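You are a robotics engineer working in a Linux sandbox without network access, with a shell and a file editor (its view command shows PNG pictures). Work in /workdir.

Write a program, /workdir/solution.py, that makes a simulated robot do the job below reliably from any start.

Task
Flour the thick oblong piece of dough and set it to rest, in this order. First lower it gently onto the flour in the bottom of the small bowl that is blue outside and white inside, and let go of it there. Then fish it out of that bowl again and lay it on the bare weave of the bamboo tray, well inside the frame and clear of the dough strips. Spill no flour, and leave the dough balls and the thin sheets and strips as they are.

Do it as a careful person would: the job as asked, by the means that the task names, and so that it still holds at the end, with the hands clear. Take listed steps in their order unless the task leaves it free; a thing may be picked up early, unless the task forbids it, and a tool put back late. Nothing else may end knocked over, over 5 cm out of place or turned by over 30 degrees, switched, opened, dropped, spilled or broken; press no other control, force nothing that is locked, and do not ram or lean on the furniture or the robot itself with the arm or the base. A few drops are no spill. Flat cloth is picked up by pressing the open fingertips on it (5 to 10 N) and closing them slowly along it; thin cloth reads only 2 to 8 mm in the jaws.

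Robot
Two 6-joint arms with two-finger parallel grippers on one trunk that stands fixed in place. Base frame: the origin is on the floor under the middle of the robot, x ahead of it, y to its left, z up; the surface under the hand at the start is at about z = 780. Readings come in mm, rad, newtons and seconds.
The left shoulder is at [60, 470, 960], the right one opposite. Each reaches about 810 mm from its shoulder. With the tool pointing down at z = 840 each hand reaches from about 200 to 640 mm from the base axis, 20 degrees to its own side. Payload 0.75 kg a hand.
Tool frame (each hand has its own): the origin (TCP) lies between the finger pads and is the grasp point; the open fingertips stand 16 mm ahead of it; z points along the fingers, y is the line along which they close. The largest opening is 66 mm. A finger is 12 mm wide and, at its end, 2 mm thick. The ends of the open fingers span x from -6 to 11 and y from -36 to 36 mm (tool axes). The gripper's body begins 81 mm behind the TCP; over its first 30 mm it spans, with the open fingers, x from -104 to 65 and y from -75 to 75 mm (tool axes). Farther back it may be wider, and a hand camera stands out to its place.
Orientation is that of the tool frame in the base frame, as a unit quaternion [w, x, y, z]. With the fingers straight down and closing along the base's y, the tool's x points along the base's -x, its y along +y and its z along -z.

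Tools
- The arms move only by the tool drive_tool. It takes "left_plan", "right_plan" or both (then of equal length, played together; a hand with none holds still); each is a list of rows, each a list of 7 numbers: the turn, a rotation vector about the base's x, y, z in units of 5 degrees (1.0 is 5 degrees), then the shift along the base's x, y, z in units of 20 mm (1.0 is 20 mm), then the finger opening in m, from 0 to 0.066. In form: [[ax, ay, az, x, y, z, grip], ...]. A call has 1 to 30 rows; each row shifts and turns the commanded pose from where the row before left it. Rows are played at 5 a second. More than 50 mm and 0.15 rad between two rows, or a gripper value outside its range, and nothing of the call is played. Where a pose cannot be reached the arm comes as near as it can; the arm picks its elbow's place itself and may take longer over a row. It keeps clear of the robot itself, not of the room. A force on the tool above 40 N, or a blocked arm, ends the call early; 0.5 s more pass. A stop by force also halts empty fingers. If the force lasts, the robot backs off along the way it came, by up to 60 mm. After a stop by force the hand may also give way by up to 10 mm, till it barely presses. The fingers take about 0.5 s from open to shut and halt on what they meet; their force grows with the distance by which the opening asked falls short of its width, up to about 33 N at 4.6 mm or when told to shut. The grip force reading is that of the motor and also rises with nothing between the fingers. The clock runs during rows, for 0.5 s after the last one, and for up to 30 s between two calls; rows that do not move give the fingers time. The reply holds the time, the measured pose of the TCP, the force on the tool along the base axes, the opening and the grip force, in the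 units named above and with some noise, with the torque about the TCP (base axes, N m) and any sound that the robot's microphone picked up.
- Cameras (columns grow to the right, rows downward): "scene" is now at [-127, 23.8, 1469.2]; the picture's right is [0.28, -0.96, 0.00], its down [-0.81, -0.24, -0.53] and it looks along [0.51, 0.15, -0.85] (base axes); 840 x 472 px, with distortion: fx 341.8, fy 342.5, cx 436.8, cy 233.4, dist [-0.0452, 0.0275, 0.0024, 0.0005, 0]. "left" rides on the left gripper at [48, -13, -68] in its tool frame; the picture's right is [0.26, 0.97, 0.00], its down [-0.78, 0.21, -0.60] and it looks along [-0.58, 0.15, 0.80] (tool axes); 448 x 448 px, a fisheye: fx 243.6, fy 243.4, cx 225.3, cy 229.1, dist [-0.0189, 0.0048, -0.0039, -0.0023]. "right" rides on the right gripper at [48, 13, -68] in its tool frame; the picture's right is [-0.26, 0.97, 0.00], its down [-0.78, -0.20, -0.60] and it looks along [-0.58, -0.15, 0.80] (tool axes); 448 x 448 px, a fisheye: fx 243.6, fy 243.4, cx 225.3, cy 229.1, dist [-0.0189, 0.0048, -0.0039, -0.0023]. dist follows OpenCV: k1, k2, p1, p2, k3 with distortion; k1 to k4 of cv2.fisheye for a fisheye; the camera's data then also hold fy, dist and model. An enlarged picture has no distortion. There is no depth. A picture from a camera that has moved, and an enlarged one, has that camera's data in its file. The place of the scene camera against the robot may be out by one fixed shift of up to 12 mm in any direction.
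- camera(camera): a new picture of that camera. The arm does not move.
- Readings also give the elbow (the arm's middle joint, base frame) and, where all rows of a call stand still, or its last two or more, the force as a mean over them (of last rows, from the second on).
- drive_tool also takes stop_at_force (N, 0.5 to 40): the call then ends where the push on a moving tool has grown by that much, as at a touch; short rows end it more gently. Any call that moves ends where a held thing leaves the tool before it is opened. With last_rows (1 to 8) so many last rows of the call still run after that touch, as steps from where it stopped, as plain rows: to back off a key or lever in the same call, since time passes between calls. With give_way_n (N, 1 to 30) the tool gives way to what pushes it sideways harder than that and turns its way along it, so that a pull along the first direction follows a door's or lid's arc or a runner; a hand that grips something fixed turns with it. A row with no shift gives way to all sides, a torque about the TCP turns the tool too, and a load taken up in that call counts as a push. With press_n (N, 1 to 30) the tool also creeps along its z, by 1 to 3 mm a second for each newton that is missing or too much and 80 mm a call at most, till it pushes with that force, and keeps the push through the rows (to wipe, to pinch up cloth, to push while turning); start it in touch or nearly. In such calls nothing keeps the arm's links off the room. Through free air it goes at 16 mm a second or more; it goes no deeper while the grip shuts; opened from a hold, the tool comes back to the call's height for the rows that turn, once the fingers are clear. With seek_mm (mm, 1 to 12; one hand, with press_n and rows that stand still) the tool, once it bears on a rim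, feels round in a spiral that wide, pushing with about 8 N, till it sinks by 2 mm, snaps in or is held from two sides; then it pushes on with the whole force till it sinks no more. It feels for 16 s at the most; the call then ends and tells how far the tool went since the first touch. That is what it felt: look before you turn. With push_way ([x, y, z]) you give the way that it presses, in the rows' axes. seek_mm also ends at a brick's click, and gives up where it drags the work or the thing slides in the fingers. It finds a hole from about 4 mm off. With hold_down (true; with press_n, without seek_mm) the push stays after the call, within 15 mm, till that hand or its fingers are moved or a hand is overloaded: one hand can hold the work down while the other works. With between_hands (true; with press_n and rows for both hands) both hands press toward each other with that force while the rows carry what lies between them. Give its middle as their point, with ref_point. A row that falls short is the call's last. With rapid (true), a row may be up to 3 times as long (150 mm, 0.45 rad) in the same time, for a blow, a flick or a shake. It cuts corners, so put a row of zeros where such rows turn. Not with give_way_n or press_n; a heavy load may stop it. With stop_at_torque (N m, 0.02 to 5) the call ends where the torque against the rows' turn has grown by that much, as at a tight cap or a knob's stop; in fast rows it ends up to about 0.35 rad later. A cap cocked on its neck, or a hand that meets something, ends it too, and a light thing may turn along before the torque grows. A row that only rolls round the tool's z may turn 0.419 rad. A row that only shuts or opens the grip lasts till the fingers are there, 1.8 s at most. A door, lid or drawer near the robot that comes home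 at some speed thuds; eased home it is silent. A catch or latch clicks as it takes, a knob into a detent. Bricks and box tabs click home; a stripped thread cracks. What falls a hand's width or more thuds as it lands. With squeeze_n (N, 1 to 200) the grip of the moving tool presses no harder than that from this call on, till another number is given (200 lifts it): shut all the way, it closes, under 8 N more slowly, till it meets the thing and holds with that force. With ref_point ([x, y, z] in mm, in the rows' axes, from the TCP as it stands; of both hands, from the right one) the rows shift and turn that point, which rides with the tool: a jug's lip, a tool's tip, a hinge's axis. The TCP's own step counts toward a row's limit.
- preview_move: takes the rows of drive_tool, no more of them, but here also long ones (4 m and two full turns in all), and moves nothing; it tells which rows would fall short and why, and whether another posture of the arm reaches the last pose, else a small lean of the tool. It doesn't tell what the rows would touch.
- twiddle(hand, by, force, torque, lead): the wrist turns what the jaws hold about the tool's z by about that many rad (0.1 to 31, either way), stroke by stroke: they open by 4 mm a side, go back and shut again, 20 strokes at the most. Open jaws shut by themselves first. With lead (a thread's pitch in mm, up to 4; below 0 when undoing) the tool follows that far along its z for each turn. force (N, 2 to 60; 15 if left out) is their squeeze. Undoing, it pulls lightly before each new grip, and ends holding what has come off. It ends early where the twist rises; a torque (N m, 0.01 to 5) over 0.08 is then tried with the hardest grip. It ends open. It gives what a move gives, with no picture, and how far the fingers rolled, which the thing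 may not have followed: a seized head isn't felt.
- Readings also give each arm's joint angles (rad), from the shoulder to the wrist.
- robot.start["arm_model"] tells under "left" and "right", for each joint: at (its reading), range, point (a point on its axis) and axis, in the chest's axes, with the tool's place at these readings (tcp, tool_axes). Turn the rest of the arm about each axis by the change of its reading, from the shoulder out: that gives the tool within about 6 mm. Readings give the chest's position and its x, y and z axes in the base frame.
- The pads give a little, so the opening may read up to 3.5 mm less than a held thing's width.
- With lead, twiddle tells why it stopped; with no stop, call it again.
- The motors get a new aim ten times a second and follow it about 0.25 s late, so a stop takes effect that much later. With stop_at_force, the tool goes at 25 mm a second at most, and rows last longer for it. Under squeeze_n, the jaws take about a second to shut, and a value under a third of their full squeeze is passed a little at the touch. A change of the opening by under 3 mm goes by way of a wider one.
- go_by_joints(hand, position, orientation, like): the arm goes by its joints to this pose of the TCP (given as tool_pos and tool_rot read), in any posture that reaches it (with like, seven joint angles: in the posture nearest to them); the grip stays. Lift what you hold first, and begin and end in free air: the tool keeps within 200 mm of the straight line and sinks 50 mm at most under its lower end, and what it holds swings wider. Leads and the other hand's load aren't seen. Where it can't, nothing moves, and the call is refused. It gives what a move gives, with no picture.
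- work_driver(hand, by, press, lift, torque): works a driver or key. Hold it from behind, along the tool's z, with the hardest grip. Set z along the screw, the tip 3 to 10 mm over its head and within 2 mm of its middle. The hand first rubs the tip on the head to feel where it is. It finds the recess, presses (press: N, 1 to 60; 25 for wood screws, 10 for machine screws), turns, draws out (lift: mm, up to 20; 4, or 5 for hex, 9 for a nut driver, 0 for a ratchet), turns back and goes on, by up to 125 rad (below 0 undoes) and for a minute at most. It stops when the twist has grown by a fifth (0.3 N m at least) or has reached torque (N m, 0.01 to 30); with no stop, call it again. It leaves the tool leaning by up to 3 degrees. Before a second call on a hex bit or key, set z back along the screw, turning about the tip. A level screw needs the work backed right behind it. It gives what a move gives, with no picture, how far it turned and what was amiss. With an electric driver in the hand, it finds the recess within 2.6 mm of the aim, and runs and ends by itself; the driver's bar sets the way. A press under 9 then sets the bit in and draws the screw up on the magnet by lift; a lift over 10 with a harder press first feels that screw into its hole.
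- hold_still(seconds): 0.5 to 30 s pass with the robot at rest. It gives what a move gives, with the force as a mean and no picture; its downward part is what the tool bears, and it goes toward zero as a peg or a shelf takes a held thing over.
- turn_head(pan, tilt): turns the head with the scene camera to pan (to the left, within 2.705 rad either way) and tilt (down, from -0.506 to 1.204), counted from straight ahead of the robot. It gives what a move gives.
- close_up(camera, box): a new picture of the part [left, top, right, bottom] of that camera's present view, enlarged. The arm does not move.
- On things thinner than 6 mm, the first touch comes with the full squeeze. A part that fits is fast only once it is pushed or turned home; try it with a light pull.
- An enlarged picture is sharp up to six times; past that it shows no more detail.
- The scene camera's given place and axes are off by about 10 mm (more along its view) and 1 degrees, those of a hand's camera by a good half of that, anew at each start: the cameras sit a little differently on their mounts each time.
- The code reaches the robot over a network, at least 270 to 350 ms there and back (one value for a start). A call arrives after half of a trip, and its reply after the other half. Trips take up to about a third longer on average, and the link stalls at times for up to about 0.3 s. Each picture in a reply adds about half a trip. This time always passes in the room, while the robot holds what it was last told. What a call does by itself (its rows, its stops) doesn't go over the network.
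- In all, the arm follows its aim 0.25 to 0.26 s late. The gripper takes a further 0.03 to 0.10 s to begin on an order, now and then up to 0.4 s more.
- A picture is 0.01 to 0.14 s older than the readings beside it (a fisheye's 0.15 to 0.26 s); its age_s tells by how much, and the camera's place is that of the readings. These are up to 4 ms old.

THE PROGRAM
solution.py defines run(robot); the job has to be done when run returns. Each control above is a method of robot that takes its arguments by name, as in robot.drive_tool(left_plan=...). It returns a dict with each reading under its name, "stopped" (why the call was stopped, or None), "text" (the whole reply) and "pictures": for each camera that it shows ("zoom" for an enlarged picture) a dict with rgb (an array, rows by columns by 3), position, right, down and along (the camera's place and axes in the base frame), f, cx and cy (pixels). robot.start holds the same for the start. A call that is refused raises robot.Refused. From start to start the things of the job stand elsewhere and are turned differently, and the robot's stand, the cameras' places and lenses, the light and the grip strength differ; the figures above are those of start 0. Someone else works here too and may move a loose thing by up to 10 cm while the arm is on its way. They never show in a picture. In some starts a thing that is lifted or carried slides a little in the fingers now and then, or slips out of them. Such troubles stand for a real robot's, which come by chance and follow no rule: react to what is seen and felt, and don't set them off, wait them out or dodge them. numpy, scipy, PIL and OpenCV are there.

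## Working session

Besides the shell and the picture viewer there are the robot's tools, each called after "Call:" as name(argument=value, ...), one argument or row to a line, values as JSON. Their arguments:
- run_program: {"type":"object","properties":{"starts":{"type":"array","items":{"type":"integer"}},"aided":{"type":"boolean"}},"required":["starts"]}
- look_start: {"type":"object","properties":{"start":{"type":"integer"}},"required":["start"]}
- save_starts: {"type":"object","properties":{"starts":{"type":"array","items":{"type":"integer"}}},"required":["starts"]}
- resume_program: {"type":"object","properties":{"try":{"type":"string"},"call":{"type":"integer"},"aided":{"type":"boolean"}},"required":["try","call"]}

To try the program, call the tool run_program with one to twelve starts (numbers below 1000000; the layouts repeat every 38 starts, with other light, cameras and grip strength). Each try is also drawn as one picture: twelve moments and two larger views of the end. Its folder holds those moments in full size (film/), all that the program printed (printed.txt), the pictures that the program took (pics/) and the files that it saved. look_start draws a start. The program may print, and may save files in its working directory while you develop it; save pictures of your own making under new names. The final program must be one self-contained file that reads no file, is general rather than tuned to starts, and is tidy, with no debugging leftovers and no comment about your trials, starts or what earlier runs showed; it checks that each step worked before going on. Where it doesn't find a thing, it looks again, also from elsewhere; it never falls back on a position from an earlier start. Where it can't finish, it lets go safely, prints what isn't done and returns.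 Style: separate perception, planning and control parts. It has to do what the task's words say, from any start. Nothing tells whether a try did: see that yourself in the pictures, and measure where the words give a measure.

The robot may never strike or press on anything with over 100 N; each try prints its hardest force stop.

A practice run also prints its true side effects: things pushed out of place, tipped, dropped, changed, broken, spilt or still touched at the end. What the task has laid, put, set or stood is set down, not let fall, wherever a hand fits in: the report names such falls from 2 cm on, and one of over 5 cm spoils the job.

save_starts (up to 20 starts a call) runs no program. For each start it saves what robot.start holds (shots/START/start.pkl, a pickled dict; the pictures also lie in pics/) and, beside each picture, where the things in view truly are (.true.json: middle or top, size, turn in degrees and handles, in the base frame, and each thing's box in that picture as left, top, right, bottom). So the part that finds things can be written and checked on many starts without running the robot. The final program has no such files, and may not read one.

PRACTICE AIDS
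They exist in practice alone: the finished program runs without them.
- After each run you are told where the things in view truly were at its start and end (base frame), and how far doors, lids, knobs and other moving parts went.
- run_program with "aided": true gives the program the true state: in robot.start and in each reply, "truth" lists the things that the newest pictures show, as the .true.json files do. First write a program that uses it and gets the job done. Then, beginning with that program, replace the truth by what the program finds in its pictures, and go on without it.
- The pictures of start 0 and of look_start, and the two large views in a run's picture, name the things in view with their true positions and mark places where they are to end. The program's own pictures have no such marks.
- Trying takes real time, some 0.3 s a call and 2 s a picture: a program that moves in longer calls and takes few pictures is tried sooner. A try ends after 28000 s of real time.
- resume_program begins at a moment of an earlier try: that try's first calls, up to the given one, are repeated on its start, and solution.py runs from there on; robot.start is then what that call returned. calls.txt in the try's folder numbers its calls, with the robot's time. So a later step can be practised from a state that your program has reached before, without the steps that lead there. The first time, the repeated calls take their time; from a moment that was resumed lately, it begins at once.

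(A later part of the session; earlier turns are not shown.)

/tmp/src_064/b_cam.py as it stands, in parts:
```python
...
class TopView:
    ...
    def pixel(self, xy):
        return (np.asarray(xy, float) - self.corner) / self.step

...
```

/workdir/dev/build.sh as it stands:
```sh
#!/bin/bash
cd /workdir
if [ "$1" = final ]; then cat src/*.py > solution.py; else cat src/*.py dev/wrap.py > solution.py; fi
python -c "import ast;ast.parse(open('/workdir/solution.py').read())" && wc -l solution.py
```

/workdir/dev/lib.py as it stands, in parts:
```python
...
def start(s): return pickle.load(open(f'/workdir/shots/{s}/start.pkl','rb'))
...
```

```bash
cd /workdir && cat src/h_skills*
```

```text
# ======================================================================
# Control: what a hand does
# ======================================================================

CARRY_Z = RIM_Z + 26.0
BOWL_GAP = 38.0          # jaws opened this far stay clear of the bowl's wall
FOLD_GAP = 14.0          # jaws closed this far have raised a fold, whose sides are about to meet
FOLD_WIDTH = 38.0        # a dough that looks narrower than this stands in a fold


def look_for(arm, name, find):
    """What `find` makes out in the hand's view; at need the hand rises and looks again."""
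    for z in (0.0, CARRY_Z + 30, CARRY_Z + 100):
        arm.rise(z)
        found = find(arm.view(arm.shoot()))
        if found is not None:
            return found
    raise Trouble(f"the {arm.side} hand does not see the {name}")


def see_bowl(arm, near):
    return look_for(arm, "bowl", lambda view: find_rim(view, near)).middle


def sight_rim(arm, shot, near, errors):
    """The rim's middle and the lines of sight to it, under that error of the hand which shows it best."""
    found = [(find_rim(view, near), view) for view in (arm.view(shot, error) for error in errors)]
    rim, view = max(found, key=lambda item: len(item[0].points) if item[0] else 0)
    if rim is None:
        raise Trouble(f"the {arm.side} hand does not see the bowl")
    return rim.middle, (rim.points - view.position) @ view.axes


def fit_hand(arm, shots, bowl, errors):
    arm.camera.calibrate(shots)
    for _ in range(3):
        sightings = [(shot.picture, sight_rim(arm, shot, bowl, errors)[1]) for shot in shots]
        error, bowl, misfit = fit_hand_error(arm.camera, arm.shoulder, sightings, bowl)
        errors = [error]
    if misfit > 1.8:
        raise Trouble("the bowl's rim does not show alike from all sides")
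    return error


def calibrate(arm, bowl):
    """Finds the true mount of the camera and the true tilt and height of the hand. Returns the bowl's place."""
    guesses = [HandError(arm.shoulder, (roll, pitch, 0.0, 0.0)) for roll in (0, -4, 4) for pitch in (0, -4, 4, -8, 8)]
    shots = []
    for back, side, height, gap in ((50, 30, 85, 44), (40, -25, 45, 22), (45, 0, 28, 66), (15, 0, 24, 36)):
        arm.asked_gap = gap
        for _ in range(2):
            aimed_at, yaw = bowl, outward_yaw(arm, bowl)
            place = bowl - back * direction(yaw) + side * direction(yaw + np.pi / 2)
            arm.move(at_height(place, RIM_Z + height), tool_axes(yaw + np.pi))
            shot = arm.shoot()
            bowl = sight_rim(arm, shot, bowl, guesses)[0]
            if np.linalg.norm(bowl - aimed_at) < 50:
                break
        shots.append(shot)
    arm.error, arm.calibrated = fit_hand(arm, shots, bowl, guesses), True
    arm.rise(CARRY_Z + 20)
    return bowl


def see_dough(arm, site, radius):
    """The dough near a site, by the hand's camera."""
    def on_open_ground(view):
        top = TopView(view, site.place, radius + 50, site.z + 5, (view.position[2] - site.z) / 220)
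        return find_dough(top, 0.33, [site.place], radius)

    def in_bowl(view):
        """An enlarged picture is exposed for the white bowl, which glares in a plain one."""
        rim = find_rim(view, site.place)
        if rim is None:
            return None
        bottom = at_height(rim.middle + 58.0 * direction(np.arange(12) * np.pi / 6).T, BOWL_Z)
        close = arm.view(arm.shoot(view.box_around(bottom)))
        return find_dough_in_bowl(close, rim.middle) or find_dough_in_bowl(view, rim.middle)

    return look_for(arm, "dough", in_bowl if site.in_bowl else on_open_ground)


def hover(arm, site, yaw):
    """Takes the open hand high over a site and returns the dough that it sees there."""
    arm.asked_gap = BOWL_GAP if site.in_bowl else FULL_GAP
    arm.move(at_height(site.place, CARRY_Z + 30), posture(arm, site, yaw)[0])
    return see_dough(arm, site, 150.0)


def approach_dough(arm, site, yaw):
    """Comes down over the dough by stages, looking anew at each."""
    grasp = plan_grasp(hover(arm, site, yaw))
    for z in (CARRY_Z,) if site.in_bowl else (CARRY_Z, site.z + 50, site.z + 30):
        site = site._replace(place=grasp.place)
        arm.move(at_height(site.place, z), posture(arm, site, grasp.yaw)[0], 10.0)
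        grasp = plan_grasp(see_dough(arm, site, 50.0))
        if np.linalg.norm(grasp.place - site.place) > 20:
            raise Trouble("the dough is no longer where it was")
    return grasp, posture(arm, site._replace(place=grasp.place), grasp.yaw)[0]


def come_down(arm, place, z, axes, anew):
    """The joints' play leaves the hand a little off its place; coming down anew mends that."""
    if anew:
        arm.move(at_height(place, z + 15), axes, 5.0)
    arm.move(at_height(place, z), axes, 5.0)


def straddle(arm, site, grasp, axes):
    """Centres the open jaws just above the dough."""
    spare = (arm.asked_gap - grasp.width) / 2
    for anew in (False, True, True):
        come_down(arm, grasp.place, site.z + 15, axes, anew)
        if spare < 4 and not site.in_bowl:
            outline = see_dough(arm, site._replace(place=grasp.place), 25.0).outline
            grasp = centred_grasp(outline, grasp.place, grasp.yaw, 14.0)
        if abs((arm.tips[:2] - grasp.place) @ direction(grasp.yaw + np.pi / 2)) < np.clip(0.6 * spare, 1.6, 3.0):
            break


def touch_down(arm, z):
    if not arm.ease_down(z, z - 20):
        raise Trouble("the fingertips did not meet the surface")


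def pick(arm, site, yaw, misses):
    """Takes the dough across its middle and lifts it.

    A flat dough is pushed together into a fold; a fold that already stands is only pinched. In the bowl
    the fingers stay above the flour and rise as they pinch, so that no flour is squeezed and puffs out.
    Each miss lets them go deeper.
    """
    grasp, axes = approach_dough(arm, site, yaw)
    arm.asked_gap = float(np.clip(grasp.width + 14, BOWL_GAP, FULL_GAP))
    if site.in_bowl:
        arm.move(at_height(grasp.place, RIM_Z - 8), axes, 8.0)
    straddle(arm, site, grasp, axes)
    if site.in_bowl:
        z = site.z - 4.5 * min(misses, 2)
        arm.sink_to(z)
        arm.grip(FOLD_GAP + 3, z + 4)
    elif grasp.width < FOLD_WIDTH and not misses:
        arm.sink_to(site.z + 4)
        arm.grip(FOLD_GAP + 5)
    else:
        touch_down(arm, site.z)
        arm.grip(FOLD_GAP)
    arm.move(at_height(arm.tips, site.z + 42), axes, 7.0)
    arm.rise(CARRY_Z, 12.0)


def carry(arm, via, site, yaw):
    arm.move(at_height(via, CARRY_Z), tool_axes(outward_yaw(arm, via) + np.pi), 25.0)
    arm.move(at_height(site.place, CARRY_Z), posture(arm, site, yaw)[0], 25.0)


def lower_into_bowl(arm, site, yaw):
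    """Lowers the held dough onto the flour and lets go. Returns the site as the hand found it."""
    for z in (CARRY_Z - 4, RIM_Z + 10, RIM_Z - 15):
        for _ in range(4):
            site = site._replace(place=see_bowl(arm, site.place))
            axes, lean = posture(arm, site, yaw)
            if lean > BOWL_LEAN + LEAN_SLACK:
                raise Trouble(f"the bowl is too far for the {arm.side} hand")
            if np.linalg.norm(arm.tips[:2] - site.place) < 12:
                break
            arm.rise(CARRY_Z)
            arm.move(at_height(site.place, CARRY_Z), axes, 15.0)
        else:
            raise Trouble("the hand did not get over the middle of the bowl")
        arm.move(at_height(site.place, z), axes, 8.0)
    for anew in (False, True, True):
        come_down(arm, site.place, site.z + 13, axes, anew)
        if np.linalg.norm(arm.tips[:2] - site.place) < 3.5:
            break
    arm.sink_to(site.z)
    arm.let_go(BOWL_GAP)
    return site


def set_down(arm, site, yaw):
    """Leaves the held dough at the site under the hand. Returns where that was."""
    if site.in_bowl:
        return lower_into_bowl(arm, site, yaw)
    arm.move(at_height(site.place, site.z + 24), posture(arm, site, yaw)[0], 10.0)
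    arm.sink_to(site.z + (8 if site.z == WEAVE_Z else 4))
    arm.let_go(FULL_GAP)
    return site
```

```bash
cd /workdir && cat src/i_job*
```

```text
# ======================================================================
# The job
# ======================================================================

class Job:
    """Works in rounds: each clears the view, looks at the table and moves the dough one stage on."""

    ROUNDS = 14

    def __init__(self, robot):
        link = Link(robot)
        self.arms = [Arm(link, side) for side in ("left", "right")]
        self.head = Head(link)
        self.floured = False
        self.misses = 0              # grips in a row that came up empty
        self.taken_from = None       # the site and the yaw of the newest pick
        self.left_at = None          # where the dough was set down, unless it has been lifted since
        self.last_place = None       # where a hand last had it
        self.measured_bowl = None    # the bowl's place as a hand has just seen it

    def stand_back(self):
        """Puts a held dough back where it was taken and parks both arms."""
        for arm in self.arms:
            if arm.holding:
                site, yaw = self.taken_from
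                arm.rise(CARRY_Z + 20)
                arm.move(at_height(site.place, CARRY_Z + 20), posture(arm, site, yaw)[0], 25.0)
                self.set_down(arm, site, yaw)
            elif arm.gap < 15:
                arm.let_go(BOWL_GAP)
            arm.park()

    def survey(self):
        picture = self.head.shoot()
        scene = Scene(self.head.view(picture))
        measured, self.measured_bowl = self.measured_bowl, None
        if scene.complete and measured is not None and np.linalg.norm(scene.bowl - measured) < 70:
            self.head.true_up(scene.view, at_height(scene.bowl, RIM_Z), at_height(measured, RIM_Z))
            scene = Scene(self.head.view(picture))
        if not scene.complete:
            self.head.look_elsewhere()
            raise Trouble("the bowl and the tray are not both in sight")
        return scene

    def find_dough(self, scene):
        """The dough by the head's camera, or else by a hand where the dough last was."""
        dough = scene.dough(np.array([arm.shoulder for arm in self.arms]), self.last_place)
        if dough is not None:
            return dough
        place, self.last_place = self.last_place, None
        if place is None:
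            self.head.look_elsewhere()
            raise Trouble("the dough is not in sight")
        site = site_at(scene, place)
        arm = min(self.arms, key=lambda arm: (not arm.calibrated, lean_at(arm, site)))
        dough = hover(arm, site, outward_yaw(arm, site.place))
        arm.park()
        return dough

    def set_down(self, arm, site, yaw):
        self.left_at = set_down(arm, site, yaw)
        if site.in_bowl:
            self.measured_bowl = self.left_at.place
        arm.rise(CARRY_Z, 8.0)

    def pick(self, arm, site, yaw):
        self.taken_from = site, yaw
        try:
            pick(arm, site, yaw, self.misses)
        except Lost:
            self.misses += 1
            raise
        self.misses, self.left_at = 0, None

    def transfer(self, arm, scene, source, yaw, goal):
        try:
            self.pick(arm, source, yaw)
            yaw = yaw_for(sorted(self.arms, key=lambda other: other is not arm), goal)
            carry(arm, detour(scene, source.place, goal.place), goal, yaw)
            if goal.z == WEAVE_Z and not lies_as_before(scene.view, self.head.view(self.head.shoot()), scene.weave):
                raise Trouble("the tray has been moved")
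            self.set_down(arm, goal, yaw)
        finally:
            self.last_place = arm.tips[:2]

    def advance(self):
        """One round. True once the dough lies where it should."""
        self.stand_back()
        scene = self.survey()
        dough = self.find_dough(scene)
        source, yaw = site_at(scene, middle_of(dough.outline)), plan_grasp(dough).yaw
        was_set_down = self.left_at is not None and self.left_at.z == source.z
        self.floured |= was_set_down and source.in_bowl
        if self.floured and was_set_down and depth_inside(scene.weave, dough.outline).min() > 20:
            return True
        goal = tray_site(self.arms, scene.weave) if self.floured else site_at(scene, scene.bowl)
        able = [arm for arm in self.arms if can_work_at(arm, source, yaw)]
        if not able:
            raise Trouble("the dough lies out of reach")
        arm = min(able, key=lambda arm: (not can_work_at(arm, goal), lean_at(arm, source, yaw)))
        if not arm.calibrated:
            bowl = calibrate(arm, scene.bowl)
            if np.linalg.norm(bowl - scene.bowl) > 60:
                raise Trouble("the bowl is not where it was seen")
            if goal.in_bowl:
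                goal = goal._replace(place=bowl)
        if not can_work_at(arm, goal):
            goal = relay_site(self.arms, scene, source.place)
        self.transfer(arm, scene, source, yaw, goal)
        return False

    def give_up(self):
        for arm in self.arms:
            with suppress(Trouble):
                if arm.holding:
                    arm.ease_down(arm.tips[2] - 20, TABLE_Z)
                    arm.let_go(BOWL_GAP)
                arm.park()
        print("Not done: the dough is " + ("floured, but not" if self.floured else "neither floured nor")
              + " seen to rest well inside the tray.")

    def run(self):
        for _ in range(self.ROUNDS):
            try:
                if self.advance():
                    print("Done: the floured dough rests on the tray's bare weave.")
                    return
            except Trouble as trouble:
                print(f"Looking again, since {trouble}.")
        self.give_up()


def run(robot):
    Job(robot).run()
```

```bash
cd /workdir && ls; ls -d */*064* 2>/dev/null; awk 'length>120{print FILENAME": "FNR": "length}' src/*.py
```

```text
dev
pics
runs
shots
solution.py
src
start0
runs/064_start104
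runs/064_start105
runs/064_start106
runs/064_start107
runs/064_start108
runs/064_start110
runs/064_start111
runs/064_start112
runs/064_start114
runs/064_start117
runs/064_start129
runs/064_start133
src/b_cam.py: 81: 121
```

```bash
cd /workdir && ls runs/064_start114 runs/064_start114/film; cat runs/064_start114/printed.txt | tail -20; sed -n 81p src/b_cam.py
```

```text
runs/064_start114:
calls.txt
film
film.png
log.pkl
pics
printed.txt
solution.py
tops.pkl

runs/064_start114/film:
00_0s.png
01_14s.png
02_34s.png
03_53s.png
04_70s.png
05_91s.png
06_104s.png
07_125s.png
08_147s.png
09_174s.png
10_194s.png
11_227s.png




















        return cv2.fillPoly(np.zeros(self.seen.shape, np.uint8), [np.round(self.pixel(outline)).astype(np.int32)], 1) > 0
```

View /workdir/runs/064_start114/film.png

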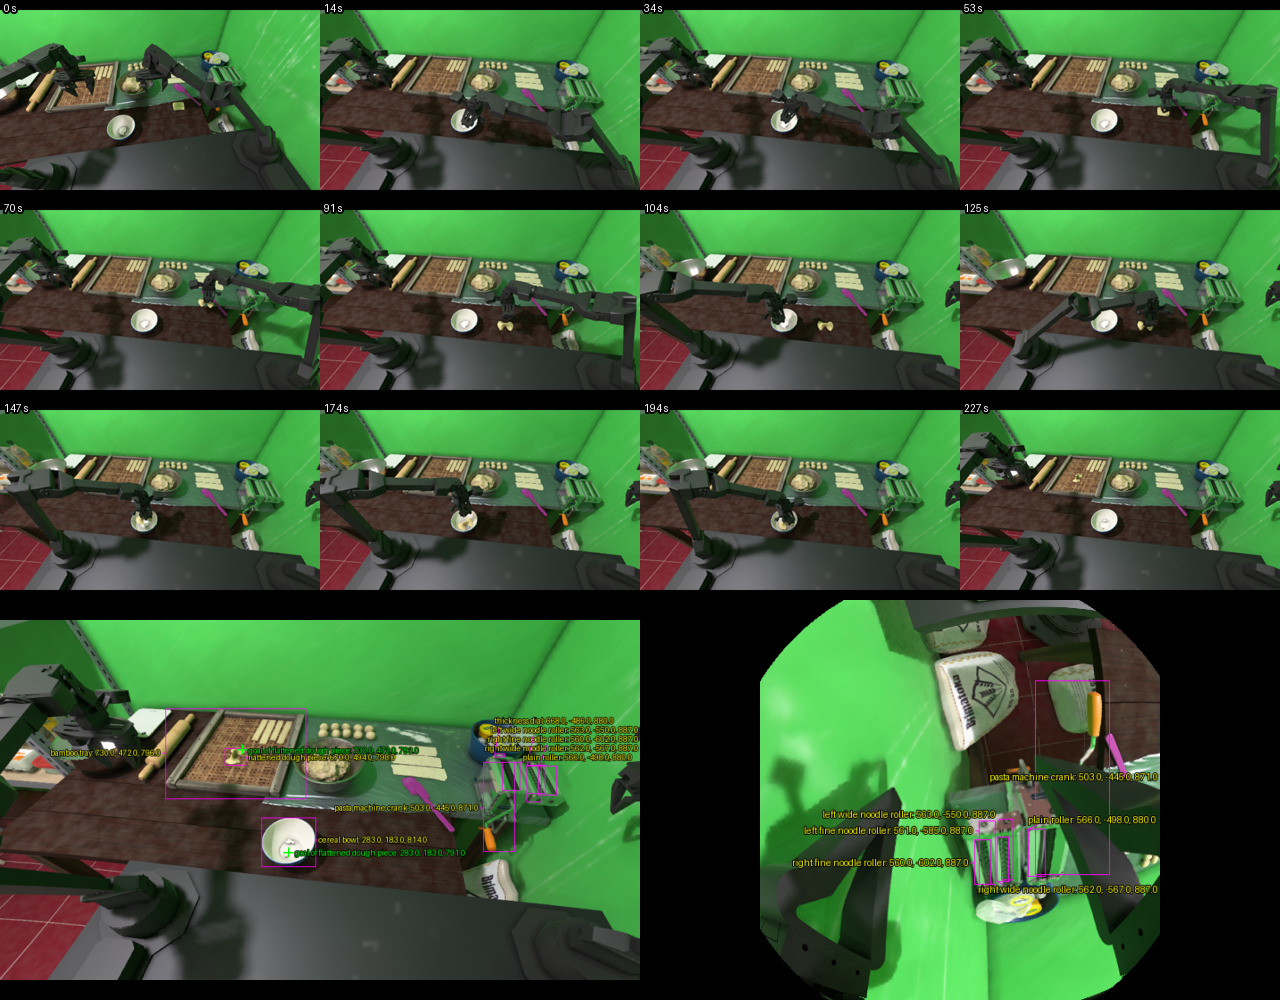

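```bash
cd /workdir && python - <<'E'
import sys; sys.path.insert(0,'dev')
s=open('src/b_cam.py').read()
a="""        return cv2.fillPoly(np.zeros(self.seen.shape, np.uint8), [np.round(self.pixel(outline)).astype(np.int32)], 1) > 0
"""
b="""        corners = np.round(self.pixel(outline)).astype(np.int32)
        return cv2.fillPoly(np.zeros(self.seen.shape, np.uint8), [corners], 1) > 0
"""
assert a in s
open('src/b_cam.py','w').write(s.replace(a,b))
E
dev/build.sh final
python - <<'E'
import ast,re,collections
s=open('/workdir/solution.py').read()
t=ast.parse(s)
names=collections.Counter(re.findall(r'[A-Za-z_][A-Za-z_0-9]*',s))
defs=set()
for n in ast.walk(t):
    if isinstance(n,(ast.FunctionDef,ast.ClassDef)): defs.add(n.name)
    if isinstance(n,ast.Name) and isinstance(n.ctx,ast.Store): defs.add(n.id)
    if isinstance(n,ast.Attribute) and isinstance(n.ctx,ast.Store): defs.add(n.attr)
    if isinstance(n,ast.arg): defs.add(n.arg)
    if isinstance(n,ast.alias): defs.add(n.asname or n.name)
print('once:',[d for d in defs if names[d]<2])
# unused locals / args
for f in ast.walk(t):
    if isinstance(f,ast.FunctionDef):
        loads={n.id for n in ast.walk(f) if isinstance(n,ast.Name) and isinstance(n.ctx,ast.Load)}
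        st={n.id for n in ast.walk(f) if isinstance(n,ast.Name) and isinstance(n.ctx,ast.Store)}|{a.arg for a in f.args.args}
        u=st-loads-{'_','self'}
        if u: print(f.name,u)
print([ (i+1,len(l)) for i,l in enumerate(s.split('\n')) if len(l)>120])
print(re.findall(r'\n{4,}',s), [m.start() for m in re.finditer(r'[^\n]\n\n?# =====.*\n# [A-Z]',s)])
print(re.findall(r'.*(?:open\(|pickle|truth|import os|trial|debug).*',s))
E
cd dev && timeout 550 python mock.py "none" 2>&1 | tail -8
```

```text
1309 solution.py
once: []
[]
[] [5322]
[]
## none
  picked right [0.2 0.2 2.8]
  released at [299.  89. 802.] fall 13 bowl off 2
  picked left [-0.   0.9 19. ]
  released at [632. 378. 778.] fall -11 bowl off 439
Done: the floured dough rests on the tray's bare weave. | 82 | calls
```

```bash
cd /workdir && sed -i '1i\\' src/b_cam.py && dev/build.sh final && sed -n 132,143p solution.py && md5sum solution.py && cp solution.py /tmp/final_065.py
```

```text
1310 solution.py
            if np.linalg.norm(miss) < 0.05:
                break
            step = np.linalg.solve(jacobian.T @ jacobian + 20 * np.eye(6), jacobian.T @ miss)
            joints = np.clip(joints + step / max(1.0, np.abs(step).max() / 0.3), *self.limits.T)
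        return joints


# ======================================================================
# Perception: cameras
# ======================================================================

Shot = namedtuple("Shot", "picture gap loaded")
26bb2be925f42aa10b549ae95afa2118  solution.py
```

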